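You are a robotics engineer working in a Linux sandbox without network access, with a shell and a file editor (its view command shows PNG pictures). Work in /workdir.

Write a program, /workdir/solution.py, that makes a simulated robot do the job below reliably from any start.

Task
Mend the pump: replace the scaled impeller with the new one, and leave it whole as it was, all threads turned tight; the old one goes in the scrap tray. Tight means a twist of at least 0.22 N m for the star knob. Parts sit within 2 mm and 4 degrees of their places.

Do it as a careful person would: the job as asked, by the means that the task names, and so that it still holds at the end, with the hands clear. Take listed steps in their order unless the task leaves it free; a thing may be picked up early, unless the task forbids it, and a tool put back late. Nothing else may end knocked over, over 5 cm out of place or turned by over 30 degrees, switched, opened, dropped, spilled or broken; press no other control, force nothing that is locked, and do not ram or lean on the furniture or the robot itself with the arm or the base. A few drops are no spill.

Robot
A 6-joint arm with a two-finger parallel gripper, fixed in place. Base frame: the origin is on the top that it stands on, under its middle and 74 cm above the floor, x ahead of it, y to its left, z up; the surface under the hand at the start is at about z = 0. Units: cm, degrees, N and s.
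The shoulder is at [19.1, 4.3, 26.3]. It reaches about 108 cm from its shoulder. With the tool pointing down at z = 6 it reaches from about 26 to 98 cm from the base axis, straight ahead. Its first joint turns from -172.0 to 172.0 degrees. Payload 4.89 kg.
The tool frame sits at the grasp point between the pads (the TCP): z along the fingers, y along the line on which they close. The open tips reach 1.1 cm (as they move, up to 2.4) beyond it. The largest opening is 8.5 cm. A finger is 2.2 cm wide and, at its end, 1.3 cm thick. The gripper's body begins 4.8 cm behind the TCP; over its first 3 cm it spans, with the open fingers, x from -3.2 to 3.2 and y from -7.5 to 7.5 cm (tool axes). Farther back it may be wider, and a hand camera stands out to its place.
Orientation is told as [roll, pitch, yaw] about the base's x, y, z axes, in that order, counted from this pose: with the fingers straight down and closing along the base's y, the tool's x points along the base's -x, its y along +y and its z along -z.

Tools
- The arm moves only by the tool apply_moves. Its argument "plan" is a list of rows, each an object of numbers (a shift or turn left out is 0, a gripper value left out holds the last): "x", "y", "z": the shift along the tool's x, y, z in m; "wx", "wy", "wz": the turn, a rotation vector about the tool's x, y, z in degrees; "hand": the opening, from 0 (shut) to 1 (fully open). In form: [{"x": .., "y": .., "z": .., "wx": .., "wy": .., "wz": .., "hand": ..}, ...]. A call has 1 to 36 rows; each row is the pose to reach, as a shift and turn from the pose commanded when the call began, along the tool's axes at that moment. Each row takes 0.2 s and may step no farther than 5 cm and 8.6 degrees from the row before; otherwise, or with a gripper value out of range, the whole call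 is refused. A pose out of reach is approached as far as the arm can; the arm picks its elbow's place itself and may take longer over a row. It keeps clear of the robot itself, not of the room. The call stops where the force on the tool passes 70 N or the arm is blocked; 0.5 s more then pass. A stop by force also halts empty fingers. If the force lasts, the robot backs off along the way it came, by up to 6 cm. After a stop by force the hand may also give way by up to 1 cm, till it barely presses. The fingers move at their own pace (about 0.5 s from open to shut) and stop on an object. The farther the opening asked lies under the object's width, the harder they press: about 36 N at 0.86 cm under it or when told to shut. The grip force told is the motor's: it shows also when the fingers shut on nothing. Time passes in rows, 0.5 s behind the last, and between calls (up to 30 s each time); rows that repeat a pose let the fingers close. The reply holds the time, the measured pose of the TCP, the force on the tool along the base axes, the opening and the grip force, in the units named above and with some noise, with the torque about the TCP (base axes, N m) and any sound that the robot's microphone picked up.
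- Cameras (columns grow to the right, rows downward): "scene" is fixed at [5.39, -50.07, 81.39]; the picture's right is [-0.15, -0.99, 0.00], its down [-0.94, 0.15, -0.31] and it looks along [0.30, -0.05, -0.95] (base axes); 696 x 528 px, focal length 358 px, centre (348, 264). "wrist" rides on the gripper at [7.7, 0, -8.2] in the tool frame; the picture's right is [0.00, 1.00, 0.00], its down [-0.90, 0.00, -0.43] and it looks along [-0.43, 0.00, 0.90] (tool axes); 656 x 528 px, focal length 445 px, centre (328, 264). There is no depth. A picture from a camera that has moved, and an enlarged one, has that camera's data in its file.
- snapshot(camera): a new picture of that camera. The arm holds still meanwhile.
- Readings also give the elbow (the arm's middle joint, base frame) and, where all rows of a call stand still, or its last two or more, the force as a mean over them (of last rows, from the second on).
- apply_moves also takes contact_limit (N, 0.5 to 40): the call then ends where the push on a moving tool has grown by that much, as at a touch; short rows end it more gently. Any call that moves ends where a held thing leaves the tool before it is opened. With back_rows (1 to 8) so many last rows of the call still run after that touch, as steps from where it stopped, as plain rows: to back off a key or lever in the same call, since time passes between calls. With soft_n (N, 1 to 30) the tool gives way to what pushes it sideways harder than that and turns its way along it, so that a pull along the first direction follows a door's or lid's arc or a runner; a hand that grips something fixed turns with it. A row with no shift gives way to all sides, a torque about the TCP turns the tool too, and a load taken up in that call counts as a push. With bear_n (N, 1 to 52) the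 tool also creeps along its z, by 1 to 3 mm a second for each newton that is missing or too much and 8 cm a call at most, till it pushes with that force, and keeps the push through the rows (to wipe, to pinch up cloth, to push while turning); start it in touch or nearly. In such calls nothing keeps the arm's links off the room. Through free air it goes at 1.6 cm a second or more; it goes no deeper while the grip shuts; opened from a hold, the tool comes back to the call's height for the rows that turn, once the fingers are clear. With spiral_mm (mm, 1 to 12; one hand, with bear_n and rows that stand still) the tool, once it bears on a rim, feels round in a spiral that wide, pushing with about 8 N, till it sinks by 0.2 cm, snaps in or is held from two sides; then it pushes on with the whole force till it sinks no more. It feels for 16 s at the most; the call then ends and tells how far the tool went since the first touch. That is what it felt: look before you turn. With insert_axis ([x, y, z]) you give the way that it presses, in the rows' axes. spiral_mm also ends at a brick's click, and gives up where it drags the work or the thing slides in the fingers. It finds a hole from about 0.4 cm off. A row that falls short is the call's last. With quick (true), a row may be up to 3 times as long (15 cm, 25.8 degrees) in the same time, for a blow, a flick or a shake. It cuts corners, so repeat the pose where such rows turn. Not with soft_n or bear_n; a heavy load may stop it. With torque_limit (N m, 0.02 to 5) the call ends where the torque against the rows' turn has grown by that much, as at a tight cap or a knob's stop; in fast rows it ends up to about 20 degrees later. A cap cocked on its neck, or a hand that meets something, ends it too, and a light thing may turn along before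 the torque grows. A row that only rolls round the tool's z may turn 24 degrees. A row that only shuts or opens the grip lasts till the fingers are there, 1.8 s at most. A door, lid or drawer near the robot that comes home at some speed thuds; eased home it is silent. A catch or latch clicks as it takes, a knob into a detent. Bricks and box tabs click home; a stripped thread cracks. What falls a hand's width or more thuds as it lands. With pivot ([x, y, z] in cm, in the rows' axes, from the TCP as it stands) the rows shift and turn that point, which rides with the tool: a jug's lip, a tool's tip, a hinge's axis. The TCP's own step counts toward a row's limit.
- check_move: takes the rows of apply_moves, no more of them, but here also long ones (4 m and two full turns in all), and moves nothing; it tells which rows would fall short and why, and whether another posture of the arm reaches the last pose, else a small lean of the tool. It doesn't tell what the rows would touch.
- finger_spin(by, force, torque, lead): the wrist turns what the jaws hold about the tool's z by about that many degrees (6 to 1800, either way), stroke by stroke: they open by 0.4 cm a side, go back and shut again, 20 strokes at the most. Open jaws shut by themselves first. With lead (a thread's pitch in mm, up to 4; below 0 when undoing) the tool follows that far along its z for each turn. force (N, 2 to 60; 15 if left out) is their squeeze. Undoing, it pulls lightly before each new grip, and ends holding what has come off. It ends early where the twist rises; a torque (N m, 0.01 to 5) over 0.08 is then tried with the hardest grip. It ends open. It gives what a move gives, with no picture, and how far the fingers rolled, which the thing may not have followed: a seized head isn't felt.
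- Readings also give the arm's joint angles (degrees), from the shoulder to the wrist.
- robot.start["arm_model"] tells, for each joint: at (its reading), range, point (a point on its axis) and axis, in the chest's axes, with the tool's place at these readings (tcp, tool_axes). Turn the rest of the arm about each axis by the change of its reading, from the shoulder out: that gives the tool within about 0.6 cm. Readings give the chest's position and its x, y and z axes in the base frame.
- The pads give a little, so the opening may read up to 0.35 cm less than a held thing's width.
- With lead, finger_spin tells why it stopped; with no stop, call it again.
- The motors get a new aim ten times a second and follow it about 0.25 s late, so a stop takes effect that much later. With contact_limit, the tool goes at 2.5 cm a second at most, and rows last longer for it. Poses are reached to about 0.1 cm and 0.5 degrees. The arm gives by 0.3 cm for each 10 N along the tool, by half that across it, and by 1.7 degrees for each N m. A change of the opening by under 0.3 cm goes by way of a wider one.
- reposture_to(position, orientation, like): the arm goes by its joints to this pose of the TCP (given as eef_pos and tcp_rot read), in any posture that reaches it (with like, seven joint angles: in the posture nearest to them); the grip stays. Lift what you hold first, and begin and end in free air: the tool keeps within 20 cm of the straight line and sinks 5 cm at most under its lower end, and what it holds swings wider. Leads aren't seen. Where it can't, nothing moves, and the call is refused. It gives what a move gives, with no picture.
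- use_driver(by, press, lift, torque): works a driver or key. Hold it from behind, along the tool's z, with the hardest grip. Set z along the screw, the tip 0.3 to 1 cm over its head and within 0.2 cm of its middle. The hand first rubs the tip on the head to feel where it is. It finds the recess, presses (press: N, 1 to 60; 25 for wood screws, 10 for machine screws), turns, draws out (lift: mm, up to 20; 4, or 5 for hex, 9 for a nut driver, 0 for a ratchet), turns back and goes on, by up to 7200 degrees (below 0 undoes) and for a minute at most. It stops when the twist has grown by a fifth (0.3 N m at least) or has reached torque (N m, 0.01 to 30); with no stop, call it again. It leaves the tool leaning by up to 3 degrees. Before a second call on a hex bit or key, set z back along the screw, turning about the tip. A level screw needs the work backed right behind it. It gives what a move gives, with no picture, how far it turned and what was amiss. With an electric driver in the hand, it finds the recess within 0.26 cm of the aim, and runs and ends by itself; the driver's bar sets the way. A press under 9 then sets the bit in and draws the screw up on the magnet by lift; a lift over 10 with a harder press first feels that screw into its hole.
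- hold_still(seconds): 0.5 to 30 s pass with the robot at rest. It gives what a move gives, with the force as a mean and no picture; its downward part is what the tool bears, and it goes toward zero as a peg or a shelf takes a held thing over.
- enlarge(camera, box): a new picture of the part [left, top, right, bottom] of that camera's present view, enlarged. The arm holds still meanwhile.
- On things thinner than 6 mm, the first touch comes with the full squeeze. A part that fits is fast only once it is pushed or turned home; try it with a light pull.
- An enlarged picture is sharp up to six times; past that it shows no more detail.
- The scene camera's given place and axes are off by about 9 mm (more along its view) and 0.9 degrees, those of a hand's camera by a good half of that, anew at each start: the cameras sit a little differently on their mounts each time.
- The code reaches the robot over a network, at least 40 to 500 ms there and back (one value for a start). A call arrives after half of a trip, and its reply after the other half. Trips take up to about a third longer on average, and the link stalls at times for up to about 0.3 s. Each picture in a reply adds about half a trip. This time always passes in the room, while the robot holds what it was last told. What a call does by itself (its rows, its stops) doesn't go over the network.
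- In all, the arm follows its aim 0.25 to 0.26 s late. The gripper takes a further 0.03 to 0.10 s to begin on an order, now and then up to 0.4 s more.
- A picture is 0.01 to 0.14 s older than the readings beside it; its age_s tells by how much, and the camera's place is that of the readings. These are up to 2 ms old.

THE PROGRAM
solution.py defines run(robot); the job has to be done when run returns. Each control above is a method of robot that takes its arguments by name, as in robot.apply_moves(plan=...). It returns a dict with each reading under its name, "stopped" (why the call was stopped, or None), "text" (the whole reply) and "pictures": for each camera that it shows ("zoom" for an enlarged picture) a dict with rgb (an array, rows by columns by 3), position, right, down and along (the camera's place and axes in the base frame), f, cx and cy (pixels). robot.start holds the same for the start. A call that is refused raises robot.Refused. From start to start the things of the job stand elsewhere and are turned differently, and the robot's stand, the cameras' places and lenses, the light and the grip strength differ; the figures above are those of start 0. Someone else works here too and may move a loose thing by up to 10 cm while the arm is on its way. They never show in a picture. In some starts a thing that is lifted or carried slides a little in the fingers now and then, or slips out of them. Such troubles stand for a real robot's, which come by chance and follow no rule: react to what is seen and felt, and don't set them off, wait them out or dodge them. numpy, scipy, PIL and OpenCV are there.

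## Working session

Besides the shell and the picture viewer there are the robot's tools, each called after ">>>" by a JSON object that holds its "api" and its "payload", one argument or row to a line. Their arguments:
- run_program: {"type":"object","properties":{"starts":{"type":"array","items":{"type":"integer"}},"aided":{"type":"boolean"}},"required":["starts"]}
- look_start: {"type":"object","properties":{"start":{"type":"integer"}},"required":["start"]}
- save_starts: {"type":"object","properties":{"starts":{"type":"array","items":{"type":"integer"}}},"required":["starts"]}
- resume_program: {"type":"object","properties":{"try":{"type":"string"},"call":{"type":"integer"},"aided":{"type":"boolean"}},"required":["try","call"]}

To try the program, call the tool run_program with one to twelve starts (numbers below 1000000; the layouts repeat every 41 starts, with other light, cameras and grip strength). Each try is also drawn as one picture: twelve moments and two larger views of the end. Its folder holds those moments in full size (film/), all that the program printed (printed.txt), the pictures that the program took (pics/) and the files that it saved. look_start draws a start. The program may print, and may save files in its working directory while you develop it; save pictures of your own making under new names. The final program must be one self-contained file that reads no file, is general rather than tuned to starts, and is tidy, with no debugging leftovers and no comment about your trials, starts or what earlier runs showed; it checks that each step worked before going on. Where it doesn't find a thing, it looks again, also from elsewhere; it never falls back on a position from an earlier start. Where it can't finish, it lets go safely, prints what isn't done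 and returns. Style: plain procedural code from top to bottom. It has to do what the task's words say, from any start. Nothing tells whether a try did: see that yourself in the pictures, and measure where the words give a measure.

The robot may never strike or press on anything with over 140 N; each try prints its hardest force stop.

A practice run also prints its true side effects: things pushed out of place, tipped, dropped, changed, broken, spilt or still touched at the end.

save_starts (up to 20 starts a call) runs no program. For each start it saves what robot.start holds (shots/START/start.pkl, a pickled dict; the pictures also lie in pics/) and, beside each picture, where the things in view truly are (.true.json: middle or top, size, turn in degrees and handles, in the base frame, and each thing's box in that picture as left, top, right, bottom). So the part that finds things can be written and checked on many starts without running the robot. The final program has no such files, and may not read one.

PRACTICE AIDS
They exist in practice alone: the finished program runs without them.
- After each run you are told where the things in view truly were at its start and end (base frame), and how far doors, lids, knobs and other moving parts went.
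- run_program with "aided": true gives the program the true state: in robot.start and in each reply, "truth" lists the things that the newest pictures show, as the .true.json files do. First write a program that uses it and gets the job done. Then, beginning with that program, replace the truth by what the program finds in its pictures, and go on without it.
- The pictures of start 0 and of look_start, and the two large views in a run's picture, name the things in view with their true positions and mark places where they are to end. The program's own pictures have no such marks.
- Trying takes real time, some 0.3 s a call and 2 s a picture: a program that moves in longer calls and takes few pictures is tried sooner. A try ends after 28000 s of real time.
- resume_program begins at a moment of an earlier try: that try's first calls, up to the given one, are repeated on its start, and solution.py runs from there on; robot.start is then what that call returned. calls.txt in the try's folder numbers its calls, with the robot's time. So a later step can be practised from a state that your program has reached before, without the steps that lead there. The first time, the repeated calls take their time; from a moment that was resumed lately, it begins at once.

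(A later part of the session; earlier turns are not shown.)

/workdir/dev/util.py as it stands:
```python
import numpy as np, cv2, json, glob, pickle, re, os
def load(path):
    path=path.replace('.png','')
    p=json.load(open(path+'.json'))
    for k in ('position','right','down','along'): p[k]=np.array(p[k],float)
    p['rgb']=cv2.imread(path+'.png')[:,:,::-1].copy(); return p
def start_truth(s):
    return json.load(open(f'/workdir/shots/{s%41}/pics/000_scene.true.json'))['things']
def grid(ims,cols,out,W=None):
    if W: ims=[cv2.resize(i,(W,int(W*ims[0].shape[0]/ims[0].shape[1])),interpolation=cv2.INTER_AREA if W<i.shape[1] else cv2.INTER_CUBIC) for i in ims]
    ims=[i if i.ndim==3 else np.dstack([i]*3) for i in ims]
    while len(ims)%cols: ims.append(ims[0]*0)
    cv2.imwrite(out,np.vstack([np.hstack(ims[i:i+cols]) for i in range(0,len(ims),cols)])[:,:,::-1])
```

```bash
cd /workdir; cat src/c_*.py src/d_*.py
```

```text
# ---------------------------------------------------------------- moving the arm

def take_reading(job, reply):
    job.reading = reply
    job.hand = (np.array(reply["eef_pos"], float),
                Rotation.from_euler("xyz", reply["tcp_rot"], degrees=True).as_matrix())
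    return reply


def heading(job, point):
    """The first joint's angle when the wrist is over this point."""
    x, y = point[:2] - job.base
    return np.degrees(np.arctan2(y, x) - np.arcsin(min(1.0, WRIST_OFFSET / np.hypot(x, y))))


def wrist_angle(job, pose):
    return wrap(heading(job, place(pose, HAND_LENGTH * UP)) - yaw_of(pose[1]))


def arm_points(job, pose):
    """For a pose of the hand: points along the middle of the arm, from the forearm's end to the elbow and the hand."""
    wrist = place(pose, HAND_LENGTH * UP)
    side = yawed(heading(job, wrist))[:, 1]
    knuckle = wrist - WRIST_LENGTH * unit(np.cross(side, pose[1][:, 2]))
    arm_end = knuckle - WRIST_OFFSET * side
    span = job.shoulder - arm_end
    elbow = arm_end + (span + unit(np.cross(side, span)) * np.sqrt(max(0, ARM_LENGTH ** 2 - span @ span))) / 2
    return np.vstack([np.linspace(arm_end, elbow, 9), np.linspace(arm_end - 4 * side, knuckle, 4),
                      np.linspace(knuckle, wrist, 3)])


def within_reach(job, pose):
    """The pose, moved towards or away from the base as far as the arm needs to get there."""
    x, y, z = place(pose, HAND_LENGTH * UP) - at_height(job.base, HAND_LENGTH)
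    nearest = 24 + 17 * ramp(np.degrees(np.arctan2(y, x)), 45, 58) * ramp(z, 5, 28)
    span = arm_points(job, pose)[0] - job.shoulder
    spare = np.sqrt(max(0, ARM_LENGTH ** 2 - span[2] ** 2)) - np.hypot(*span[:2])
    return pose[0] + unit(np.array([x, y, 0])) * np.clip(0, nearest - np.hypot(x, y), spare), pose[1]


def hand_points(width, opening):
    """Points on the fingers, the gripper's body and the camera, in the hand's frame."""
    tip, inner = -tip_reach(width), opening / 2
    sides = np.array([[-1], [1]])
    return np.vstack([box_corners((-1.1, 0, 1.1), (sides * [inner, inner + 1.3]).ravel(), tip + np.arange(4)),
                      box_corners((-2.2, 2.2), (sides * [inner, inner + 3.8]).ravel(), (tip + 4.2,)),
                      box_corners((-4, 0, 4), (-inner - 4.2, -3, 0, 3, inner + 4.2), (4.4,)),
                      box_corners((-10.8, -8.5, -6, 7.2), (-3, 0, 3), (6.6,)),
                      rim(14, 5.5, count=8), rim(20, 7, count=8)])


def standing_things(job):
    return [thing for thing in job.things if thing is not job.held and not thing.lost]


def gaps_of(job, pose, hull):
    """How far the points of a hull on the hand, and those of the arm, stay from the table and from all that is on it."""
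    points = np.vstack([place(pose, hull), arm_points(job, pose)])
    bulks = job.fixtures + [(thing.shape["bulk"], thing.pose) for thing in standing_things(job)]
    gaps = np.minimum.reduce([points[:, 2]] + [distance_to(bulk, where, points) for bulk, where in bulks])
    return gaps - ARM_RADIUS * (np.arange(len(points)) >= len(hull))


def send(job, poses, opening=None, **options):
    """Move the hand through poses in one call and keep track of the commanded pose. True if it fell short."""
    rows = []
    for pose in poses:
        shift, rotation = compose(inverse(job.aim), pose)
        values = np.r_[TOOL_AXES @ shift / 100, TOOL_AXES @ turn_of(rotation)]
        rows.append(dict(zip(("x", "y", "z", "wx", "wy", "wz"), values.tolist())))
        if opening is not None:
            rows[-1]["hand"] = float(np.clip(opening / WIDEST, 0, 1))
    reply = take_reading(job, job.robot.apply_moves(plan=rows, **options))
    goal, stopped = poses[-1], reply["stopped"] or ""
    miss, twist = job.hand[0] - goal[0], turn_of(job.hand[1] @ goal[1].T)
    astray = np.linalg.norm(miss) > 0.5 or np.linalg.norm(twist) > 2
    job.aim = job.hand if stopped or astray else (goal[0] + miss / 3, turn(twist / 3) @ goal[1])
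    if job.held and ("left the tool" in stopped or reply["grip_width"] < job.width - 0.8):
        thing, job.held = job.held, None
        thing.pose, thing.lost = compose(job.hand, job.grasp), True
        set_fingers(job, job.width + 1)
        raise RuntimeError(f"the {thing.shape['name']} has slipped out of the fingers")
    return bool(stopped) or astray and "out of reach" in reply["text"]


def follow(job, poses, **options):
    """Move along a path of any length. True if it fell short."""
    return any(send(job, poses[first:first + 30], **options) for first in range(0, len(poses), 30))


def line(start, goal, step=4.0):
    """Even steps from one pose to another."""
    shift, twist = goal[0] - start[0], turn_of(goal[1] @ start[1].T)
    count = int(max(np.linalg.norm(shift) / step, np.linalg.norm(twist) / 7.5)) + 1
    return [(start[0] + shift * k / count, turn(twist * k / count) @ start[1]) for k in range(1, count + 1)]


def sweep(job, start, goal):
    """Eased steps round the front of the base, with the wrist staying between its stops."""
    ends = []
    for position, rotation in (start, goal):
        x, y = position[:2] - job.base
        ends.append(np.r_[np.hypot(x, y), np.arctan2(y, x), position[2], wrist_angle(job, (position, rotation)),
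                          turn_of(rotation @ yawed(-yaw_of(rotation)))])

    def pose_at(share):
        radius, bearing, z, wrist, *lean = ends[0] + share * (ends[1] - ends[0])
        position = np.r_[job.base + radius * np.array([np.cos(bearing), np.sin(bearing)]), z]
        position, leaning = within_reach(job, (position, turn(lean)))
        return position, leaning @ yawed(heading(job, position + HAND_LENGTH * leaning[:, 2]) - wrist)

    rough = [pose_at(share) for share in np.linspace(0, 1, 61)]
    fastest = max(max(np.linalg.norm(b[0] - a[0]) / 4.0, angle_between(a[1], b[1]) / 7.5) for a, b in zip(rough, rough[1:]))
    shares = np.linspace(0, 1, int(60 * 1.5 * fastest) + 2)[1:]
    return [pose_at(share) for share in shares ** 2 * (3 - 2 * shares)]


def glide(job, goal, **options):
    """Move straight through free air."""
    if follow(job, line(job.aim, goal), **options):
        raise RuntimeError("the arm was stopped on its way")


def touch(job, goal, limit=4.0):
    """Move straight and slowly. True if something was touched on the way."""
    return follow(job, line(job.aim, goal, 0.5), contact_limit=limit)


def settle(job, goal):
    """Bring the measured position of the hand onto the goal, against the play in the joints."""
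    for tolerance in (0, 0.04, 0.05, 0.06, 0.08):
        if apart(job.hand[0], goal[0]) < tolerance:
            return
        if tolerance:
            job.aim = (job.hand[0], goal[1])
        glide(job, goal)


def travel(job, goal, opening=None):
    """Rise till the arm, the hand and its load pass over everything, go across, and end over the goal or at it."""
    hull = hand_points(0, WIDEST)
    if job.held:
        hull = np.vstack([hull, place(job.grasp, job.held.shape["solids"][:, :, ::6]).reshape(-1, 3)])
    top = max([STUD_TOP] + [place(thing.pose, thing.shape["solids"])[..., 2].max() for thing in standing_things(job)])
    hang = -min((hull @ rotation[2]).min() for rotation in (job.aim[1], LEVEL, goal[1]))
    routes = []
    for extra in range(0, 21, 4):
        height = max(top + hang + 2.2, goal[0][2]) + extra
        start = within_reach(job, (at_height(job.aim[0], max(height, job.aim[0][2])), job.aim[1]))
        across = sweep(job, start, (at_height(goal[0], height), goal[1]))
        crowding = max(0, 1 - min(gaps_of(job, pose, hull).min() for pose in across))
        routes.append((crowding + extra / 20, [job.aim] + line(job.aim, start, 2.5) + across))
        if not crowding:
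            break
    path = min(routes, key=lambda route: route[0])[1]
    if follow(job, path[1:], opening=opening):
        reached = np.argmin([np.linalg.norm(pose[0] - job.hand[0]) + angle_between(pose[1], job.hand[1]) for pose in path])
        follow(job, line(job.aim, path[max(0, reached - 3)], 2.0))
        raise RuntimeError("the arm was stopped on its way")


def back_off(job, distance=4.5):
    glide(job, within_reach(job, backed(job.aim, distance)))


def set_fingers(job, opening):
    send(job, [job.aim], opening)
    return job.reading["grip_width"]


def hand_for(job, angles):
    """The hand's pose for these joint angles."""
    model = job.robot.start["arm_model"]
    position, rotation = np.array(model["tcp"]), np.array(model["tool_axes"]).T
    for point, axis, change in reversed(list(zip(model["point"], model["axis"], angles - np.array(model["at"])))):
        swing = turn(change * np.array(axis))
        position, rotation = point + swing @ (position - point), swing @ rotation
    chest = (np.array(job.reading["chest position"]), np.array(job.reading["chest axes"]).T)
    return compose(chest, (position, rotation @ TOOL_AXES))


def take_working_posture(job):
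    """If the arm leans backwards over its base, swing it clear of the camera's pole and bring it over the top."""
    for _ in range(3):
        if abs(wrap(job.reading["joint angles"][0] - heading(job, job.hand[0]))) < 30:
            return
        swing = yawed(-35 * np.sign(job.hand[0][1]))
        travel(job, (at_height(job.base, 50) + swing @ at_height(job.hand[0][:2] - job.base, 0), swing @ job.hand[1]))
        for first in job.reading["joint angles"][0] * np.array([0.7, 0.5, 0.3, 0.9]):
            like = np.array([first, -5, 0, 80, 75, 90, first])
            position, rotation = hand_for(job, like)
            orientation = Rotation.from_matrix(rotation).as_euler("xyz", degrees=True)
            try:
                take_reading(job, job.robot.reposture_to(position=position.tolist(), orientation=orientation.tolist(),
                                                         like=like.tolist()))
            except job.robot.Refused:
                continue
            job.aim = job.hand
            return
    raise RuntimeError("the arm could not be brought into its working posture")


# ---------------------------------------------------------------- finding things

def look(job, past_load=True):
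    """A view from the hand's camera. What the hand holds is left out of it, unless that is to be looked at."""
    view = view_of(job.robot.snapshot(camera="wrist")["pictures"]["wrist"], job.mount, job.reading["grip_width"])
    if job.held and past_load:
        for slid in (0, -1.5):
            for solid in place(compose(view["hand"], raised(job.grasp, slid)), job.held.shape["solids"]):
                hide(view, solid)
    return view


def overhead(job, point, height, wrist=None):
    """The hand pointing down over a point, with the wrist at this angle or as it is."""
    wrist = np.clip(wrist_angle(job, job.aim), -WRIST_RANGE, WRIST_RANGE) if wrist is None else wrist
    return at_height(point, height), yawed(heading(job, point) - wrist)


def judge_pump(view, guess):
    """How well the pump fits near a guess, and the cover's pose there."""
    pose = search_pump(view, guess[0], 4, 0.3)[0][1]
    return np.mean(pump_marks(view, pose)[0]), pose


def pump_in_scene(job):
    view = view_of(job.robot.snapshot(camera="scene")["pictures"]["scene"])
    rows, columns = view["clear"].shape
    results = []
    for _, guess in search_pump(view, at_height(job.base + [25, 0], 0), 95, 0.7, count=3):
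        pixels = project(view, guess[0] + box_corners((-14, 14), (-14, 14), (2,)))
        box = np.clip(np.r_[pixels.min(0), pixels.max(0)], 0, [columns, rows] * 2).astype(int)
        if min(box[2:] - box[:2]) > 30:
            zoom = job.robot.enlarge(camera="scene", box=box.tolist())["pictures"]["zoom"]
            results.append(judge_pump(view_of(zoom), guess))
    return best_of(results)


def find_pump(job):
    """A rough pose of the cover on the pump, from the scene camera or else from the hand's."""
    quality, pose = pump_in_scene(job)
    for bearing in np.radians([0, -35, -70, -105, 35, 70]):
        if quality > PUMP_MATCH:
            break
        travel(job, overhead(job, job.base + 45 * np.array([np.cos(bearing), np.sin(bearing)]), 50, 0))
        view = look(job)
        quality, pose = best_of([judge_pump(view, guess) for _, guess in search_pump(view, job.hand[0], 55, 0.6, 3)]
                                + [pump_in_scene(job)])
    if quality <= PUMP_MATCH:
        raise RuntimeError("the pump was not found")
    return pose


def measure_pump(job, views, guess):
    """Solve for the pump's pose and for how the hand's camera sits on its mount, from views all round."""
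    marks = np.array([[0, 0, PUMP_TOP]] + [[x, 0, KNOB_SEAT + KNOB["height"]] for x in (-STUD_X, STUD_X)])
    sightings = []
    for view in views:
        position, rotation = search_pump(view, guess[0], 5, 0.3)[0][1]
        yaw = yaw_of(guess[1]) + wrap(yaw_of(rotation) - yaw_of(guess[1]), 180)
        sightings += [(view["picture"], mark, project(view, top)) for mark, quality, top
                      in zip(marks, *pump_marks(view, (position, yawed(yaw)))) if quality > 0.45]

    def pump(values):
        return at_height(values[6:8], 0), yawed(values[8])

    def misses(values):
        return np.concatenate([project(camera_of(picture, values[:6]), place(pump(values), mark)) - pixel
                               for picture, mark, pixel in sightings] + [values[:6]])

    solution = least_squares(misses, np.r_[job.mount, guess[0][:2], yaw_of(guess[1])], loss="soft_l1", f_scale=0.5)
    if len(sightings) < 2 * len(views) or np.median(abs(solution.fun)) > 0.8:
        raise RuntimeError("the pump could not be measured")
    job.mount, job.pump = solution.x[:6], pump(solution.x)


def survey(job):
    """Look at the pump and the table round it from above."""
    guess = find_pump(job)
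    views = []
    for wrist, height, side in ((-135, 40, 5), (-45, 40, -5), (45, 40, 5), (135, 40, -5), (90, 25, 0), (-90, 25, 0)):
        position, rotation = overhead(job, guess[0], height, wrist)
        travel(job, (position + side * rotation[:, 1], rotation), WIDEST)
        views.append(look(job))
    measure_pump(job, views, guess)
    views = [view_of(view["picture"], job.mount, WIDEST) for view in views[:4]]
    job.grid = level_grid(job.pump[0], 60, 1.0)
    wood, seen = np.sum([plan_of(view, view["wood"], job.grid, 0)[:2] for view in views], axis=0)
    nearest_seen = tuple(distance_transform_edt(seen < 0.5, return_distances=False, return_indices=True))
    job.table = cv2.medianBlur((wood > 0.45 * seen)[nearest_seen].astype(np.uint8), 3) > 0
    job.table |= apart(job.grid, job.pump[0]) < 13
    job.off_table = distance_transform_edt(~job.table).astype(np.float32)
    score, leaflet = search_leaflet(views, job.grid)
    job.fixtures = [(PUMP_BULK + OUTLET_BULK, job.pump), (STAND_BULK, (np.zeros(3), LEVEL))]
    if score > PART_MATCH:
        job.fixtures.append((LEAFLET_BULK + WALL_BULK, leaflet))
    job.things = job.knobs + [job.cover, job.old, job.new, job.tray]
    for thing in job.things:
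        thing.pose = job.pump if thing.lost else seat_of(job, thing)
    for thing in (job.tray, job.new):
        quality, pose = best_of(result for view in views for result in sightings(job, view, thing, 45, upright=True))
        if quality > PART_MATCH:
            thing.pose, thing.lost = pose, False
        else:
            find(job, thing)
        job.table |= apart(job.grid, thing.pose[0]) < thing.shape["radius"] + 3
        job.off_table = distance_transform_edt(~job.table).astype(np.float32)


def seat_of(job, thing):
    return compose(job.pump, (thing.seat, LEVEL))


def could_be(job, view, thing, point):
    """Whether the thing's middle could be seen at this point: over a support, and not in or behind something known."""
    others = [other for other in standing_things(job) if other is not thing]
    bulks = [(other.shape["bulk"], other.pose) for other in others]
    below, sight = np.linspace(point, point - 4 * UP, 9), np.linspace(point, view["origin"], 100)
    if point[2] < PUMP_DECK - 3:
        supported = sample(job.off_table, (point - job.grid[0, 0])[None, :2])[0] < thing.shape["radius"]
    else:
        supported = any(distance_to(bulk, pose, below).min() < 0.7 for bulk, pose in bulks + [(PUMP_BULK, job.pump)])
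    hidden = (sample(view["clear"], project(view, point[None]))[0] < 0.5
              or any(distance_to(bulk, pose, sight).min() < -0.3 for bulk, pose in bulks + job.fixtures)
              or any(np.linalg.norm(middle(other.shape, other.pose) - point) < 2.4 for other in others
                     if other.shape is thing.shape))
    return supported and (thing is job.tray or not hidden)


def sightings(job, view, thing, radius, upright=False):
    """The (quality, pose) of all that may be this thing, on the table near its last place or on top of the pump."""
    shape, last, found = thing.shape, middle(thing.shape, thing.pose), []
    levels = [(at_height(last, 0.1), radius, (0,) if upright else shape["rests"], 0.2)]
    if not upright and thing is not job.tray and apart(last, job.pump[0]) < radius + PUMP_RADIUS:
        tilts = shape["rests"] + (() if shape["repeat"] else (30, 95))
        heights = (PUMP_DECK, PUMP_TOP - 1) if shape is KNOB else (PUMP_DECK,)
        levels += [(at_height(job.pump[0], z), 7.5, tilts, 1.0) for z in heights]
        seats = [raised(seat_of(job, thing), height) for height in (0, 0.6)]
        found += [refitted(view, shape, seat, 0.3, 0.4) for seat in seats
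                  if could_be(job, view, thing, middle(shape, seat) + UP)]
    for centre, reach, tilts, lift in levels:
        patches = [patch for patch in search_patches(view, shape, tilts, centre, reach)
                   if could_be(job, view, thing, patch + shape["height"] / 2 * UP)]
        for patch in patches[:3]:
            if best_of(found)[0] < SURE_MATCH:
                found += [(quality, pose) for quality, pose in fit_patch(view, shape, tilts, patch, lift)
                          if could_be(job, view, thing, middle(shape, pose))]
    return sorted((result for result in found if result[0] > PART_MATCH), key=lambda result: -result[0])


def refitted(view, shape, pose, slack, lift):
    """The (quality, pose) of a shape close to a known pose; the quality is 0 if something else is there."""
    askew = 2 < tilt_of(pose[1]) < 178
    quality, found = fit_resting(view, shape, pose, slack, lift, 4 if askew else 0.1)
    near = abs(found[0][2] - pose[0][2]) < 0.9 and contrast_of(view, shape, found)[0] > 0.35
    return quality * near, found


def spot(job, view, thing, radius):
    """Note the pose of a thing if this view shows it near its last place, and give the quality. Else it is lost."""
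    quality, pose = (0, None) if thing.lost else refitted(view, thing.shape, thing.pose, 1.0, 0.2)
    if quality < SURE_MATCH:
        other = best_of(sightings(job, view, thing, radius))
        if quality <= PART_MATCH or other[0] > quality + 0.15:
            quality, pose = other
    thing.lost = pose is None
    if not thing.lost:
        thing.pose = pose
    return quality


def handy(job, points):
    """Whether the hand can work freely at these places of the table."""
    bearing = np.degrees(np.arctan2(points[..., 1] - job.base[1], points[..., 0] - job.base[0]))
    radius = apart(points, job.base)
    return (radius > 34 + 9 * ramp(bearing, 40, 55)) & (radius < 85) & (bearing > -92) & (bearing < 110)


def look_closely(job, thing):
    """Look at the place where a thing is thought to be, with the camera clear of the pump. Gives the quality."""
    point = middle(thing.shape, thing.pose)
    height = point[2] + 8 + 2 * thing.shape["radius"]
    views = [overhead(job, point, height, wrist) for wrist in range(-150, 151, 30)]
    travel(job, max(views, key=lambda pose: min(apart(place(pose, CAMERA_AT), job.pump[0]), apart(point, job.pump[0]) + 2)
                    - angle_between(pose[1], job.aim[1]) / 100), None if job.held else WIDEST)
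    return spot(job, look(job), thing, 5)


def find(job, thing):
    """If a thing is lost, look for it round its last place and then round the pump, and check each sighting closely."""
    if not thing.lost:
        return
    last, checked = thing.pose, []
    ring = [job.pump[0] + yawed(angle) @ [22, 0, 0] for angle in range(0, 360, 60)]
    for point, height, wrist in ([(last[0], 32, None), (last[0], 40, -90), (last[0], 40, 90)]
                                 + [(point, 40, wrist) for point in ring if handy(job, point) for wrist in (-90, 90)]):
        travel(job, overhead(job, point, height, wrist), None if job.held else WIDEST)
        thing.pose = (point, LEVEL)
        for _, pose in sightings(job, look(job), thing, height):
            if all(np.linalg.norm(pose[0] - other[0]) > 3 for _, other in checked):
                thing.pose = pose
                checked.append((look_closely(job, thing), thing.pose))
                if checked[-1][0] > GOOD_MATCH:
                    return
                thing.lost = True
    quality, pose = best_of(checked)
    thing.pose, thing.lost = (pose, False) if quality else (last, True)
    if thing.lost:
        raise RuntimeError(f"the {thing.shape['name']} was not found")


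# ---------------------------------------------------------------- room to work in



def strain(job, pose, width, opening):
    """How awkward a pose of the hand is, and the way to it: crowded, leaning, hard to reach, or tried in vain before."""
    hull, wrist = hand_points(width, opening), wrist_angle(job, pose)
    cost = (tilt_of(pose[1]) / 50) ** 2 + abs(wrist - wrist_angle(job, job.aim)) / 1000
    cost += ramp(abs(wrist), 120, WRIST_RANGE) / 2 + 1000 * (abs(wrist) > WRIST_RANGE)
    for weight, near in ((1, pose), (0.25, backed(pose, APPROACH))):
        gaps = gaps_of(job, near, hull)
        cost += weight * (3 * np.maximum(0, 0.15 - gaps).sum() + np.maximum(0, 2 - gaps).sum() / 100
                          + 5 * apart(within_reach(job, near)[0], near[0]))
    return cost + sum(np.linalg.norm(tried[0] - pose[0]) < 2 and angle_between(tried[1], pose[1]) < 25
                      for tried in job.tried)


def parking_place(job, thing):
    """A bare place on the table, near the pump, with room for the thing and the arm. The cover has first choice."""
    shape, from_pump = thing.shape, apart(job.grid, job.pump[0])
    taken = [(middle(other.shape, other.pose), other.shape["radius"]) for other in standing_things(job) if other is not thing]
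    taken.append((job.pump[0], PUMP_RADIUS + 1.5))
    if shape is KNOB and min(job.cover.pose[0][2], job.old.pose[0][2]) > IMPELLER_SEAT - 1:
        taken.append((parking_place(job, job.cover), COVER["radius"]))
    from_edge = distance_transform_edt(np.pad(job.table, 1))[1:-1, 1:-1]
    room = np.minimum.reduce([from_edge] + [apart(job.grid, point) - radius for point, radius in taken])
    scores = np.minimum(room, max(4.0, shape["radius"]) + 3) + np.minimum(from_edge, 15) / 4 - from_pump / 12
    scores[~handy(job, job.grid) | (room < shape["radius"])] = -9
    places = [(score - 3 * min(strain(job, overhead(job, point, shape["hold"], wrist), shape["width"], shape["width"] + 2.2)
                               for wrist in (-90, 0, 90)), point)
              for score, (point, _) in peaks(scores[None], [LEVEL], job.grid, 0, 40, 3) if score > -9]
    if not places:
        raise RuntimeError(f"there is no room to put the {shape['name']} down")
    return best_of(places)[1]


def is_bare(job, view, point, radius):
    """Whether the view shows nothing but table round this point. What else it shows there is noted."""
    wood, seen, _ = plan_of(view, view["wood"], job.grid, 0)
    taken = cv2.medianBlur((seen - wood > 0.5).astype(np.uint8), 3) > 0
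    job.table &= ~(taken & (apart(job.grid, point) < radius))
    return not taken[apart(job.grid, point) < radius].any()
```

```bash
cd /workdir; cat src/e_*.py src/f_*.py
```

```text
# ---------------------------------------------------------------- picking up and putting down

def grasps(thing):
    """The ways to hold a thing as it lies: a standing knob by its flats, the cover along its ears."""
    shape, (position, rotation) = thing.shape, thing.pose
    spins = range(shape["repeat"] // 2, 360, shape["repeat"] or 15)
    if 30 < tilt_of(rotation) < 150 and shape is not COVER:
        rotation = yawed(np.degrees(np.arctan2(rotation[1, 2], rotation[0, 2]))) @ turn([0, tilt_of(rotation), 0])
        spins = range(0, 360, 30)
    ways = [((shape["hold"] * UP, LEVEL), shape["width"], 0)]
    ways += [(backed((height * UP, turn([0, slant, 0])), 1.4), width, slant)
             for height, width, slants in shape["grips"] for slant in slants]
    found = [SimpleNamespace(hand=compose((position, rotation @ yawed(spin)), hand), width=width, slant=slant)
             for spin in spins for hand, width, slant in ways]
    return [grasp for grasp in found if tilt_of(grasp.hand[1]) < MOST_LEAN]


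def choose_grasp(job, thing):
    """The grasp with the least strain and slant."""
    options = grasps(thing)
    if not options:
        raise RuntimeError(f"the {thing.shape['name']} cannot be held as it lies")
    return min(options, key=lambda grasp: strain(job, grasp.hand, grasp.width, grasp.width + 2.2)
               + abs(grasp.slant) / 35 + 0.7 * (grasp.slant != 0))


def same_grasp(thing, grasp):
    """The grasp that is nearest to an earlier one, for the pose that the thing is now known to have."""
    return min(grasps(thing), key=lambda other: (other.width != grasp.width, angle_between(other.hand[1], grasp.hand[1])
                                                 + abs(other.slant - grasp.slant)), default=grasp)


def refit(job, thing, slack=0.7, lift=0.1):
    """Measure a thing again, close to where it is thought to be. If it is not there, it counts as lost."""
    quality, pose = refitted(look(job), thing.shape, thing.pose, slack, lift)
    thing.lost = quality < PART_MATCH
    if not thing.lost:
        thing.pose = pose
    return not thing.lost


def reach_round(job, thing):
    """Bring the open fingers round a thing, looking at it on the way. Gives the grasp, or None if that failed."""
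    grasp = choose_grasp(job, thing)
    job.tried.append(grasp.hand)
    travel(job, backed(grasp.hand, APPROACH), grasp.width + 2.2)
    for distance in (APPROACH, 4, 0):
        blocked = touch(job, within_reach(job, backed(grasp.hand, distance)), 5)
        seen = not blocked and (spot(job, look(job), thing, 14) if distance == APPROACH else refit(job, thing))
        planned, grasp = grasp, same_grasp(thing, grasp)
        if not seen or np.linalg.norm(grasp.hand[0] - planned.hand[0]) > (2 if distance else 0.8):
            back_off(job, APPROACH - distance + blocked)
            return None
    touch(job, grasp.hand, 8)
    return grasp


def check_grip(job):
    """Measure how the held thing sits in the hand; it may have slid or tipped between the pads. True if it was seen."""
    shape, view = job.held.shape, look(job, past_load=False)
    view.update(origin=place(inverse(view["hand"]), view["origin"]), axes=view["axes"] @ view["hand"][1])
    spin = 10 if shape["repeat"] and tilt_of(job.grasp[1]) < 10 else 0.1
    freedom = (0.5, 0.15, 0.5, 1, 6, spin)
    quality, grasp = best_of(fit(view, shape, (job.grasp[0], job.grasp[1] @ yawed(angle)), freedom)
                             for angle in ((0, 30) if shape is KNOB else (0,)))
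    if quality < 0.62:
        quality, grasp = best_of([(quality, grasp)] + [
            fit(view, shape, nudged(job.grasp, shape, np.array([x, 0, z, 0, tip, 0])), freedom, (14, 9, 6, 4, 2, 2))
            for x in (-0.6, 0, 0.6) for z in (0, -0.7, -1.4, -2.1) for tip in (-12, 0, 12)])
    if quality < PART_MATCH:
        return False
    if tilt_of(grasp[1].T @ job.grasp[1]) < 1.5:
        untipped = job.grasp[1] @ yawed(yaw_of(job.grasp[1].T @ grasp[1]))
        grasp = fit(view, shape, (grasp[0], untipped), (0.5, 0.15, 0.5, 0.02, 0.02, spin), (5, 3, 2))[1]
    job.grasp = grasp
    return True


def take_hold(job, thing, width):
    """Shut the fingers on the thing that they are round."""
    job.width = set_fingers(job, 0)
    if abs(job.width - width) > 0.45:
        thing.lost = True
        set_fingers(job, max(width, job.width) + 1.6)
        back_off(job)
        raise RuntimeError(f"the fingers did not get hold of the {thing.shape['name']}")
    job.held, job.grasp = thing, compose(inverse(job.hand), thing.pose)


def draw_up(job):
    """Lift the held thing a little. If it sticks or stays behind, it is set back."""
    thing, start, grasp = job.held, job.aim, job.grasp
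    stuck = touch(job, raised(start, 2.5), 15)
    seen = check_grip(job)
    if stuck or np.linalg.norm(job.grasp[0] - grasp[0]) > 0.8 or not seen and tilt_of(grasp[1]) < 10:
        touch(job, start)
        let_go(job)
        thing.lost = True
        raise RuntimeError(f"the {thing.shape['name']} does not come up with the fingers")
    outward = at_height(middle(thing.shape, thing.pose) - job.pump[0], 0)
    shortfall = PUMP_RADIUS + min(thing.shape["radius"], 5) - np.linalg.norm(outward)
    if shortfall > 0 and lowest(thing.shape, thing.pose) < 3:
        touch(job, (job.aim[0] + 2 * UP + shortfall * unit(outward), job.aim[1]))


def take(job, thing):
    """Take a loose thing in the best way that it allows, wherever it is by now."""
    for _ in range(6):
        find(job, thing)
        grasp = reach_round(job, thing)
        if grasp:
            take_hold(job, thing, grasp.width)
            draw_up(job)
            job.tried.clear()
            return
    raise RuntimeError(f"the {thing.shape['name']} could not be picked up")


def holding_at(job, pose):
    """The pose of the hand that brings the held thing to this pose."""
    return compose(pose, inverse(job.grasp))


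def strain_holding(job, pose):
    return strain(job, holding_at(job, pose), job.width, job.width + 1.6)


def let_go(job):
    """Open the fingers a little and draw them back, clear of the thing."""
    thing, job.held = job.held, None
    if thing:
        position, rotation = compose(job.hand, job.grasp)
        thing.pose = (position, yawed(yaw_of(rotation)) if tilt_of(rotation) < 5 else rotation)
    set_fingers(job, job.reading["grip_width"] + 1.6)
    back_off(job)


def carry_over(job, point):
    """Carry the held thing over a point, as near to upright as the hand can lean. Gives the pose that it is to take."""
    slant, axis = tilt_of(job.grasp[1]), unit(np.cross(job.grasp[1][:, 2], UP))
    poses = [resting(job.held.shape, yawed(yaw) @ turn(share * min(slant, MOST_LEAN) * axis) @ job.grasp[1], point)
             for share in ((1, 0.8, 0.5, 0) if slant > 10 else (1,)) for yaw in range(0, 360, 15)]
    goal = min(poses, key=lambda pose: strain_holding(job, pose) + tilt_of(pose[1]) / 8)
    job.tried.append(holding_at(job, goal))
    travel(job, holding_at(job, goal))
    return goal


def set_down(job, goal):
    """Lower the held thing to its goal and let go of it. False if it came to rest on something else."""
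    thing, floor = job.held, lowest(job.held.shape, goal)
    glide(job, holding_at(job, raised(goal, 9.0)))
    if not touch(job, holding_at(job, raised(goal, -1.0))):
        return False
    if lowest(thing.shape, compose(job.hand, job.grasp)) - floor > 0.5:
        check_grip(job)
    if lowest(thing.shape, compose(job.hand, job.grasp)) - floor > 0.8:
        return False
    let_go(job)
    job.tried.clear()
    spot(job, look(job), thing, 8)
    return True


def park(job):
    """Put the held thing on a bare place of the table."""
    thing = job.held
    for _ in range(6):
        point = parking_place(job, thing)
        goal = carry_over(job, point)
        if is_bare(job, look(job), point, max(3.0, thing.shape["radius"] - 1)):
            if set_down(job, goal):
                return
            job.table &= apart(job.grid, point) > 3
    raise RuntimeError(f"the {thing.shape['name']} could not be put down")


def pick_up(job, thing):
    """Take a loose thing by its top. If it lies on its side or in a tight place, stand it up in the open first."""
    for _ in range(6):
        take(job, thing)
        if tilt_of(job.grasp[1]) < (6 if thing.shape is KNOB else 20):
            return
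        park(job)
    raise RuntimeError(f"the {thing.shape['name']} could not be stood up")


# ---------------------------------------------------------------- work on the pump

def height_on_seat(job, part):
    """How far above its seat a part is; infinite if it is not straight over it."""
    position, rotation = compose(inverse(seat_of(job, part)), part.pose)
    turned = part.shape is COVER and abs(wrap(yaw_of(rotation), 180)) > 4
    return np.inf if part.lost or turned or np.hypot(*position[:2]) > 0.4 or tilt_of(rotation) > 4 else position[2]


def in_tray(job, part):
    x, y, _ = place(inverse(job.tray.pose), middle(part.shape, part.pose))
    return not part.lost and abs(x) < TRAY_INSIDE[0] - 1 and abs(y) < TRAY_INSIDE[1] - 1 and lowest(part.shape, part.pose) < 1.2


def put_aside(job, part):
    """Stand a loose part on the table, clear of the pump."""
    for _ in range(6):
        if not job.held:
            find(job, part)
            upright = tilt_of(part.pose[1]) < 5 and part.pose[0][2] < 0.8
            if upright and apart(part.pose[0], job.pump[0]) > PUMP_RADIUS + 2 and not in_tray(job, part):
                return
            take(job, part)
        park(job)
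    raise RuntimeError(f"the {part.shape['name']} could not be put aside")


def spin(job, by, **options):
    """Turn a knob by strokes of the fingers. Gives why that ended early, or an empty text."""
    reply = take_reading(job, job.robot.finger_spin(by=by, force=30, lead=PITCH if by > 0 else -PITCH, **options))
    job.aim = job.hand
    return reply["stopped"] or ""


def measure_knob(job, knob):
    if not refit(job, knob, 0.1, 0.4) or height_on_seat(job, knob) > 1.3:
        knob.lost = True
        back_off(job)
        raise RuntimeError("a star knob is not on its stud")


def centre_on_knob(job, knob):
    """Measure how high a knob is on its stud, and set the open fingers straight round it again."""
    measure_knob(job, knob)
    glide(job, (knob.pose[0] + KNOB["hold"] * UP, yawed(yaw_of(job.hand[1]))))


def across_studs(job, position):
    """The hand at a position, turned so that its fingers close across the line of the studs."""
    return min(((position, job.pump[1] @ yawed(angle)) for angle in (0, 180)),
               key=lambda pose: strain(job, pose, KNOB["width"], KNOB["width"] + 1.6))


def reach_knob(job, knob):
    over = SimpleNamespace(hand=across_studs(job, knob.pose[0] + KNOB["hold"] * UP), width=KNOB["width"], slant=0)
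    travel(job, over.hand, KNOB["width"] + 1.6)
    measure_knob(job, knob)
    if touch(job, same_grasp(knob, over).hand, 5):
        raise RuntimeError("a star knob could not be reached")
    centre_on_knob(job, knob)


def unscrew(job, knob):
    find(job, knob)
    if height_on_seat(job, knob) < 1.3:
        reach_knob(job, knob)
        for calls_left in range(8, -1, -1):
            if "come off" in spin(job, -1800):
                break
            centre_on_knob(job, knob)
            if not calls_left:
                raise RuntimeError("a star knob does not come off")
        knob.pose = (job.hand[0] - KNOB["hold"] * UP, job.hand[1] @ yawed(30))
        take_hold(job, knob, KNOB["width"])
        draw_up(job)
    put_aside(job, knob)


def scrap(job, old):
    for _ in range(6):
        if not job.held:
            find(job, old)
            if in_tray(job, old):
                return
            take(job, old)
        last = job.tray.pose[0]
        goal = carry_over(job, at_height(last, TRAY_FLOOR))
        if spot(job, look(job), job.tray, 14) and apart(last, job.tray.pose[0]) < 1.5:
            set_down(job, goal)
        find(job, job.tray)
    raise RuntimeError("the scaled impeller could not be put in the tray")


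def foot_height(job):
    return compose(job.hand, job.grasp)[0][2]


def insert(job, foot, entry):
    """Set the held part down over its seat till its foot is at this height. It meets its guide when the foot is at entry."""
    part = job.held
    position = at_height(seat_of(job, part)[0], foot)
    if part.shape is COVER:
        goal = min(((position, job.pump[1] @ yawed(angle)) for angle in (0, 180)), key=lambda pose: strain_holding(job, pose))
    else:
        goal = (position, yawed(yaw_of(across_studs(job, position + part.shape["hold"] * UP)[1] @ job.grasp[1])))
    above = holding_at(job, raised(goal, entry - foot + 0.3))
    travel(job, above)
    if touch(job, above) and not (check_grip(job) and foot_height(job) < entry + 0.4):
        raise RuntimeError(f"something is in the way of the {part.shape['name']}")
    settle(job, holding_at(job, raised(goal, entry - foot + 0.3)))
    for push in (4, 12):
        touch(job, raised(job.aim, foot - foot_height(job) - 0.8), push)
        if foot_height(job) < foot + 0.2 or check_grip(job) and foot_height(job) < foot + 0.2:
            return
    send(job, [job.aim] * 3, bear_n=10, spiral_mm=4, insert_axis=(TOOL_AXES @ -job.aim[1][2]).tolist())
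    job.aim = job.hand
    if foot_height(job) > foot + 0.2:
        raise RuntimeError(f"the {part.shape['name']} does not go into its place")


def fit_part(job, part):
    """Put the new impeller on its shaft, or the cover on its studs."""
    find(job, part)
    if height_on_seat(job, part) > 0.3:
        pick_up(job, part)
        insert(job, part.seat[2], part.entry)
        let_go(job)
        spot(job, look(job), part, 8)
    if height_on_seat(job, part) > 0.3:
        raise RuntimeError(f"the {part.shape['name']} does not sit in its place")


def screw_on(job, knob):
    """Turn a knob down until, twice in a row, it sits on the cover and takes the full torque."""
    find(job, knob)
    if height_on_seat(job, knob) < 1.3:
        reach_knob(job, knob)
    else:
        pick_up(job, knob)
        insert(job, THREAD_START, knob.entry)
        knob.pose, job.held = (compose(job.hand, job.grasp)[0], LEVEL), None
    was_tight = False
    for _ in range(8):
        tight = "torque" in spin(job, 1800, torque=TIGHT)
        centre_on_knob(job, knob)
        if tight and height_on_seat(job, knob) > 0.2:
            break
        if tight and was_tight:
            let_go(job)
            return
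        was_tight = tight
    let_go(job)
    unscrew(job, knob)
    raise RuntimeError("a star knob does not go down on its thread")


def inspect(job, old):
    """See that the pump is whole, and that the scaled impeller lies in the tray."""
    travel(job, overhead(job, job.pump[0], 25), WIDEST)
    view = look(job)
    for part in [job.cover] + job.knobs:
        if not spot(job, view, part, 8) or height_on_seat(job, part) > 0.4:
            raise RuntimeError(f"the {part.shape['name']} is not in its place")
    for thing in (job.tray, old):
        look_closely(job, thing)
        find(job, thing)
    scrap(job, old)


# ---------------------------------------------------------------- the job

def new_job(robot):
    job = SimpleNamespace(robot=robot, mount=np.zeros(6), held=None, things=[], fixtures=[], tried=[])
    take_reading(job, robot.start)
    job.aim = job.hand
    job.base = np.array(robot.start["chest position"][:2]) + robot.start["arm_model"]["point"][0][:2]
    job.shoulder = at_height(job.base, robot.start["chest position"][2])
    job.knobs = [SimpleNamespace(shape=KNOB, seat=np.array([x, 0, KNOB_SEAT]), entry=STUD_TOP, lost=False)
                 for x in (-STUD_X, STUD_X)]
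    job.cover = SimpleNamespace(shape=COVER, seat=COVER_SEAT * UP, entry=STUD_TOP - 0.7, lost=False)
    job.old = SimpleNamespace(shape=SCALED, seat=IMPELLER_SEAT * UP, lost=False)
    job.new = SimpleNamespace(shape=IMPELLER, seat=IMPELLER_SEAT * UP, entry=STUD_TOP - 1.5, lost=True)
    job.tray = SimpleNamespace(shape=TRAY, lost=True)
    return job


def prepare(job, _):
    take_working_posture(job)
    survey(job)


def carry_out(job, step, thing):
    """Do a step. After a mishap, put down what is held and take the step up again from how things are."""
    for tries_left in range(5, -1, -1):
        try:
            if job.held:
                touch(job, raised(job.aim, 2.5), 20)
                park(job)
            return step(job, thing)
        except (RuntimeError, job.robot.Refused):
            if not tries_left:
                raise


def leave_off(job):
    """Put down what is still held, on a bare place or else right below, and lift the open hand clear."""
    with suppress(RuntimeError, job.robot.Refused):
        if job.held:
            park(job)
    with suppress(RuntimeError, job.robot.Refused):
        if job.held:
            touch(job, raised(job.aim, -job.aim[0][2]))
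            let_go(job)
        travel(job, (at_height(job.aim[0], 35), yawed(yaw_of(job.aim[1]))), WIDEST)


def run(robot):
    job = new_job(robot)
    steps = [("find the pump and its parts", prepare, None),
             ("take off the first knob", unscrew, job.knobs[0]),
             ("take off the second knob", unscrew, job.knobs[1]),
             ("take off the cover", put_aside, job.cover),
             ("put the scaled impeller in the tray", scrap, job.old),
             ("fit the new impeller", fit_part, job.new),
             ("put the cover back", fit_part, job.cover),
             ("tighten the first knob", screw_on, job.knobs[0]),
             ("tighten the second knob", screw_on, job.knobs[1]),
             ("see that all is in its place", inspect, job.old)]
    for index, (_, step, thing) in enumerate(steps):
        try:
            carry_out(job, step, thing)
        except (RuntimeError, robot.Refused) as error:
            if step is scrap and job.old.lost:
                continue
            print(f"Stopped, because {error}. Not done: {'; '.join(words for words, _, _ in steps[index:])}.")
            break
    else:
        print("The pump is mended.")
    leave_off(job)
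```

```bash
cd /workdir; cat dev/x5.py dev/trace.py dev/lib.py; cat dev/L dev/E dev/ed.py; ls dev
```

```text
_rng = None; _seen = {}
def DROP(job):
    global _rng
    if _rng is None: _rng = np.random.default_rng(int(abs(sum(job.robot.start['eef_pos'])) * 1000) + SEED)
    on_pump = job.held.pose[0][2] > 5 and apart(job.held.pose[0], job.pump[0]) < 8
    key = (id(job.held), job.old.pose[0][2] > 5 and apart(job.old.pose[0], job.pump[0]) < 2)
    _seen[key] = _seen.get(key, 0) + 1
    if _seen[key] > 1 or _rng.random() > RATE[job.held.shape['name']]: return 1e9
    return _rng.uniform(6, 36)
SEED = 2
RATE = {"star knob": 0.6, "cover": 0.3, "new impeller": 0.5, "scaled impeller": 0.5}


# ---- development tracing (not part of the final program)
import time as _time, traceback as _tb, functools as _ft
_F = {}
def _log(*a):
    print(*a, file=_F['f'], flush=True)
def _fmt(v):
    if isinstance(v, SimpleNamespace):
        return 'job' if hasattr(v, 'robot') else v.shape['name'] if hasattr(v, 'shape') else 'G%s w%.1f s%d' % (_fmt(v.hand), v.width, v.slant)
        return 'view' if 'smooth' in v else v.get('name', 'dict')
    if isinstance(v, tuple) and len(v) == 2 and isinstance(v[0], np.ndarray) and isinstance(v[1], np.ndarray) and v[1].shape == (3, 3):
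        return '(%.2f %.2f %.2f y%.1f t%.1f@%.0f)' % (*v[0], yaw_of(v[1]), tilt_of(v[1]), np.degrees(np.arctan2(v[1][1, 2], v[1][0, 2])))
    if isinstance(v, np.ndarray):
        return str(np.round(v, 2).tolist()) if v.size < 12 else 'arr'
    if isinstance(v, (list, tuple)):
        return '[' + ' '.join(map(_fmt, v)) + ']' if len(v) < 7 else 'list%d' % len(v)
    if isinstance(v, (float, np.floating)):
        return '%.2f' % v
    return str(v)
def _traced(name, f):
    def g(*a, **k):
        _F['d'] += 1
        if a and hasattr(a[0], 'robot'): _F['job'] = a[0]
        pre = '  ' * _F['d']
        was_lost = name == 'find' and a[1].lost
        if name in _LOUD or was_lost: _log(pre + '>' + name, *[_fmt(x) for x in a if _fmt(x) != 'job'])
        try:
            r = f(*a, **k)
        except Exception as e:
            _log(pre + '!' + name, repr(e)); raise
        finally:
            _F['d'] -= 1
        extra = ''
        job = a[0] if a and isinstance(a[0], SimpleNamespace) else None
        if name == 'check_grip': extra = 'q%.2f grasp=' % _F['b'] + _fmt(job.grasp) + ' part=' + _fmt(compose(job.hand, job.grasp))
        if name == 'find' and not was_lost: return r
        if name == 'sightings': r_ = sorted(r, key=lambda x: -x[0]); _log(pre + '<sightings', len(r), _fmt(r_[:3])); return r
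        if name == 'refitted': _F['q'] = r[0]; return r
        if name == 'best_of': _F['b'] = r[0]; return r
        if name in ('refit', 'spot', 'find'): extra = 'q%.2f pose=' % _F.get('q', 0) + _fmt([x for x in a if hasattr(x, 'shape') and isinstance(x, SimpleNamespace)][0].pose)
        if name == 'pump_marks': r_ = r; _log(pre + '<marks', _fmt(r[0])); return r
        if name == 'measure_pump': extra = _fmt(job.mount) + _fmt(job.pump)
        if name == 'settle': extra = 'hand=' + _fmt(job.hand)
        _log(pre + '<' + name, *([] if name in _LOUD else [_fmt(x) for x in a if _fmt(x) not in ('job', 'view')]), '->', _fmt(r), extra)
        return r
    return g
_LOUD = 'survey unscrew scrap fit_part screw_on pick_up put_aside take park insert inspect'.split()
for _n in _LOUD + 'measure_pump find refit refitted best_of spot check_grip sightings settle set_down is_bare parking_place choose_grasp carry_over take_hold draw_up'.split():
    if _n in globals(): globals()[_n] = _traced(_n, globals()[_n])
class _Proxy:
    def __init__(s, robot):
        s._r = robot; s.start = robot.start; s.Refused = robot.Refused; s.n = 0; s.count = None; s.truth = {}
    def __getattr__(s, name):
        def call(**k):
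            s.n += 1
            j = _F.get('job')
            if name == 'apply_moves' and j is not None and 'DROP' in globals():
                if j.held is None: s.count = None
                elif not all('hand' in row for row in k['plan']):
                    if s.count is None: s.count = DROP(j)
                    n = len(k['plan'])
                    if s.count < n and 'bear_n' not in k:
                        i = int(s.count); plan = [dict(r) for r in k['plan'][:i + 3]]
                        while len(plan) < i + 5: plan.append(dict(plan[-1]))
                        plan[i]['hand'] = (j.width + 1.0) / 8.5; plan[i + 4]['hand'] = 0.0
                        plan += [dict(plan[-1]), dict(plan[-1])]
                        k = dict(plan=plan[:36]); _log('INJECT', j.held.shape['name'], 'row', i, 'of', n); s.count = 1e9
                    s.count -= n
            r = getattr(s._r, name)(**k)
            pre = '  ' * (_F['d'] + 1) + '#%d %s' % (s.n, name[:5])
            if 'eef_pos' in r:
                known = ('clock', 'eef_pos', 'tcp_rot', 'force', 'torque', 'grip_width', 'gripper_force', 'joint angles', 'elbow', 'chest', 'joints allow', 'mean force')
                _log(pre, len(k.get('plan', [])), {a: b for a, b in k.items() if a != 'plan'} or '', 't%.0f' % r['clock'], r['eef_pos'], r['tcp_rot'], 'F', r['force'], 'Tz', r['torque'][2], 'w', r['grip_width'], 'j7', r['joint angles'][6],
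                     ' | '.join(l[:110] for l in r['text'].split('\n') if not l.startswith(known)))
            else:
                if k.get('camera') == 'wrist':
                    _F['w'] = _F.get('w', 0) + 1
                    if 'job' in _F:
                        import pickle, os, gzip
                        os.makedirs('st', exist_ok=True)
                        j = _F['job']
                        pickle.dump({a: b for a, b in vars(j).items() if a not in ('robot', 'grid', 'reading')} | {'reading': {a: b for a, b in j.reading.items() if a != 'pictures'}, 'truth': r.get('truth')}, gzip.open('st/%d.pkl' % _F['w'], 'wb'))
                _log(pre, k.get('camera'), 'w%d' % _F.get('w', 0))
            seen = []
            for t in r.get('truth') or []:
                if 'centre' in t:
                    line = '%s %s y%s t%s z%s' % (t['name'], t['centre'][:2], t['yaw'], t.get('tilt'), t['foot_top_z'][0])
                    if line not in s.truth: seen.append(line)
                    s.truth[line] = 1
            if seen: _log('      TRUE', ' ; '.join(seen))
            return r
        return call
_run = run
def run(robot):
    _F['f'] = open('log.txt', 'w'); _F['d'] = 0
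    try:
        _run(_Proxy(robot))
    except Exception:
        _log(_tb.format_exc()); print(_tb.format_exc()[-300:])
import sys; sys.path.insert(0,'/workdir/dev')
from util import *
for _f in sorted(glob.glob('/workdir/src/*.py')): exec(compile(open(_f).read(),_f,'exec'))
np.set_printoptions(precision=2,suppress=True,linewidth=200)
def draw(view,items,crop=None,scale=1):
    im=view['picture']['rgb'].copy(); im=(im*(0.6+0.4*view['clear'][...,None])).astype(np.uint8)
    im=cv2.resize(im,None,fx=scale,fy=scale,interpolation=cv2.INTER_CUBIC); us=[]
    for shape,pose in items:
        P,n=outline(view,shape,pose); u=(project(view,place(pose,P))+0.5)*scale-0.5; us.append(u)
        for q in u: cv2.circle(im,tuple(np.round(q).astype(int)),1 if scale>1 else 0,(0,255,0),-1)
    if crop:
        u=np.vstack(us); c=(u.min(0)+u.max(0))/2 if len(u) else np.array([300,300]); im=cv2.getRectSubPix(im,(crop,crop),(float(round(c[0])),float(round(c[1]))))
    return im
import gzip
def state(run,k):
    """job and view at wrist snapshot k of a traced run"""
    d=pickle.load(gzip.open(f'/workdir/runs/{run}/st/{k}.pkl')); job=SimpleNamespace(**d)
    if hasattr(job,'pump'): job.grid=level_grid(job.pump[0],60,1.0)
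    names={s['name']:s for s in (KNOB,COVER,IMPELLER,SCALED,TRAY)}
    for t in job.knobs+[job.cover,job.old,job.new,job.tray]: t.shape=names[t.shape['name']]
    fs=[f for f in sorted(glob.glob(f'/workdir/runs/{run}/pics/*wrist.png'),key=lambda f:int(os.path.basename(f).split('_')[0]))]
    pic=load(fs[k]); job.robot=SimpleNamespace(snapshot=lambda camera:{'pictures':{'wrist':pic}})
    return job,look(job)
#!/bin/bash
# L run [from-pattern] [n] [width]: condensed log
f=/workdir/runs/$1/log.txt
grep -v "^ *File\|^    [a-z~^]\|snaps\|<search_upright\|<marks" $f | sed -e 's/^ *//; s/contact_limit/cl/; s/stopped in row/STOP/; s/the force on the tool changed by as much.*/touch/; s/, / /g; s/ apply / /' | awk -v p="$2" 'p==""||f||$0~p{f=1;print}' | head -${3:-60} | cut -c1-${4:-170}
#!/bin/bash
# events of a run
for d in /workdir/runs/$1*; do echo "== $(basename $d)"; awk '/INJECT/{print NR": "$0; n=2; next} /left the tool/&&!inj{print NR": SLIP"; n=1} n>0&&/TRUE/{sub(/^ */,""); print "     "$0; n--} /^  !|leant/{sub(/^ */,""); print NR": "substr($0,1,'${2:-110}')}' $d/log.txt | uniq -f1 -c | sed 's/^ *1 //' | cut -c1-200; done
def sub(f,a,b):
    f='/workdir/src/'+f; s=open(f).read(); assert s.count(a)==1,(f,s.count(a),a); open(f,'w').write(s.replace(a,b))
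def fn(f,name,new):
    """replace a top-level function"""
    import re
    f='/workdir/src/'+f; s=open(f).read()
    m=re.search(r'^def %s\(.*?(?=^\n\n(?:def |# -)|\Z)'%name,s,re.S|re.M); assert m,name
    s=s[:m.start()]+(new.strip('\n')+'\n' if new.strip() else '')+s[m.end():]
    if not new.strip(): s=s.replace('\n\n\n\n\n','\n\n\n')
    open(f,'w').write(s)
E
L
a.png
b.png
b1.py
b2.py
b3.py
b4.py
b5.py
b6.py
b7.py
b8.py
base.py
build.sh
cal12.npy
cases.py
ed.py
fallback1.py
geo.py
lib.py
m0.png
m12.png
m18.png
m24.png
m30.png
m36.png
m6.png
mont.py
show.py
showlog.py
stats.py
t1.py
t10.py
t11.py
t12.py
t13.py
t14.py
t2.py
t3.py
t4.py
t5.py
t6.py
t7.py
t8.py
t9.py
trace.py
util.py
vis0.py
x1.py
x2.py
x3.py
x4.py
x5.py
```

```bash
cd /workdir; dev/E 020_start91 140 | head -40; grep -n "choose_grasp" runs/020_start91/log.txt | head -20
```

```text
== 020_start91
62: INJECT star knob row 9 of 18
     TRUE star knob [63.9, 19.6] y170.0 t0 z0.0
69: !unscrew RuntimeError('the star knob has slipped out of the fingers')
     TRUE star knob [56.6, 20.5] y10.0 t0 z12.3
114: INJECT star knob row 2 of 13
     TRUE star knob [58.2, 6.8] y139.0 t58 z-0.7 ; star knob [66.8, 16.1] y38.0 t90 z0.0
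121: !unscrew RuntimeError('the star knob has slipped out of the fingers')
      5 196: !unscrew RuntimeError('the star knob could not be picked up')
134:        <choose_grasp star knob -> G(59.03 7.16 3.12 y126.9 t32.0@74) w3.6 s75 
144:        <choose_grasp star knob -> G(58.96 7.10 3.06 y126.3 t31.9@73) w3.6 s75 
154:        <choose_grasp star knob -> G(58.96 7.09 3.09 y126.2 t32.0@73) w3.6 s75 
164:        <choose_grasp star knob -> G(58.97 7.09 3.10 y126.1 t32.0@73) w3.6 s75 
174:        <choose_grasp star knob -> G(58.96 7.09 3.09 y126.3 t31.9@73) w3.6 s75 
184:        <choose_grasp star knob -> G(58.97 7.07 3.10 y126.3 t31.9@73) w3.6 s75 
200:        <choose_grasp star knob -> G(58.97 7.09 3.09 y126.4 t31.9@73) w3.6 s75 
210:        <choose_grasp star knob -> G(58.97 7.09 3.11 y126.4 t31.9@73) w3.6 s75 
220:        <choose_grasp star knob -> G(58.96 7.09 3.09 y126.3 t32.0@73) w3.6 s75 
230:        <choose_grasp star knob -> G(58.97 7.08 3.12 y126.4 t32.0@73) w3.6 s75 
240:        <choose_grasp star knob -> G(58.96 7.08 3.10 y126.1 t31.9@72) w3.6 s75 
250:        <choose_grasp star knob -> G(58.97 7.07 3.12 y126.4 t32.0@73) w3.6 s75 
266:        <choose_grasp star knob -> G(58.99 7.10 3.09 y126.3 t31.9@73) w3.6 s75 
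276:        <choose_grasp star knob -> G(58.96 7.07 3.10 y126.2 t32.0@73) w3.6 s75 
286:        <choose_grasp star knob -> G(58.96 7.08 3.08 y126.2 t32.0@73) w3.6 s75 
296:        <choose_grasp star knob -> G(58.96 7.08 3.11 y126.0 t32.0@73) w3.6 s75 
306:        <choose_grasp star knob -> G(58.96 7.10 3.09 y126.1 t32.0@72) w3.6 s75 
316:        <choose_grasp star knob -> G(58.97 7.09 3.09 y126.2 t32.0@73) w3.6 s75 
332:        <choose_grasp star knob -> G(58.95 7.10 3.10 y126.3 t32.0@73) w3.6 s75 
342:        <choose_grasp star knob -> G(58.95 7.09 3.08 y126.2 t32.0@73) w3.6 s75 
```

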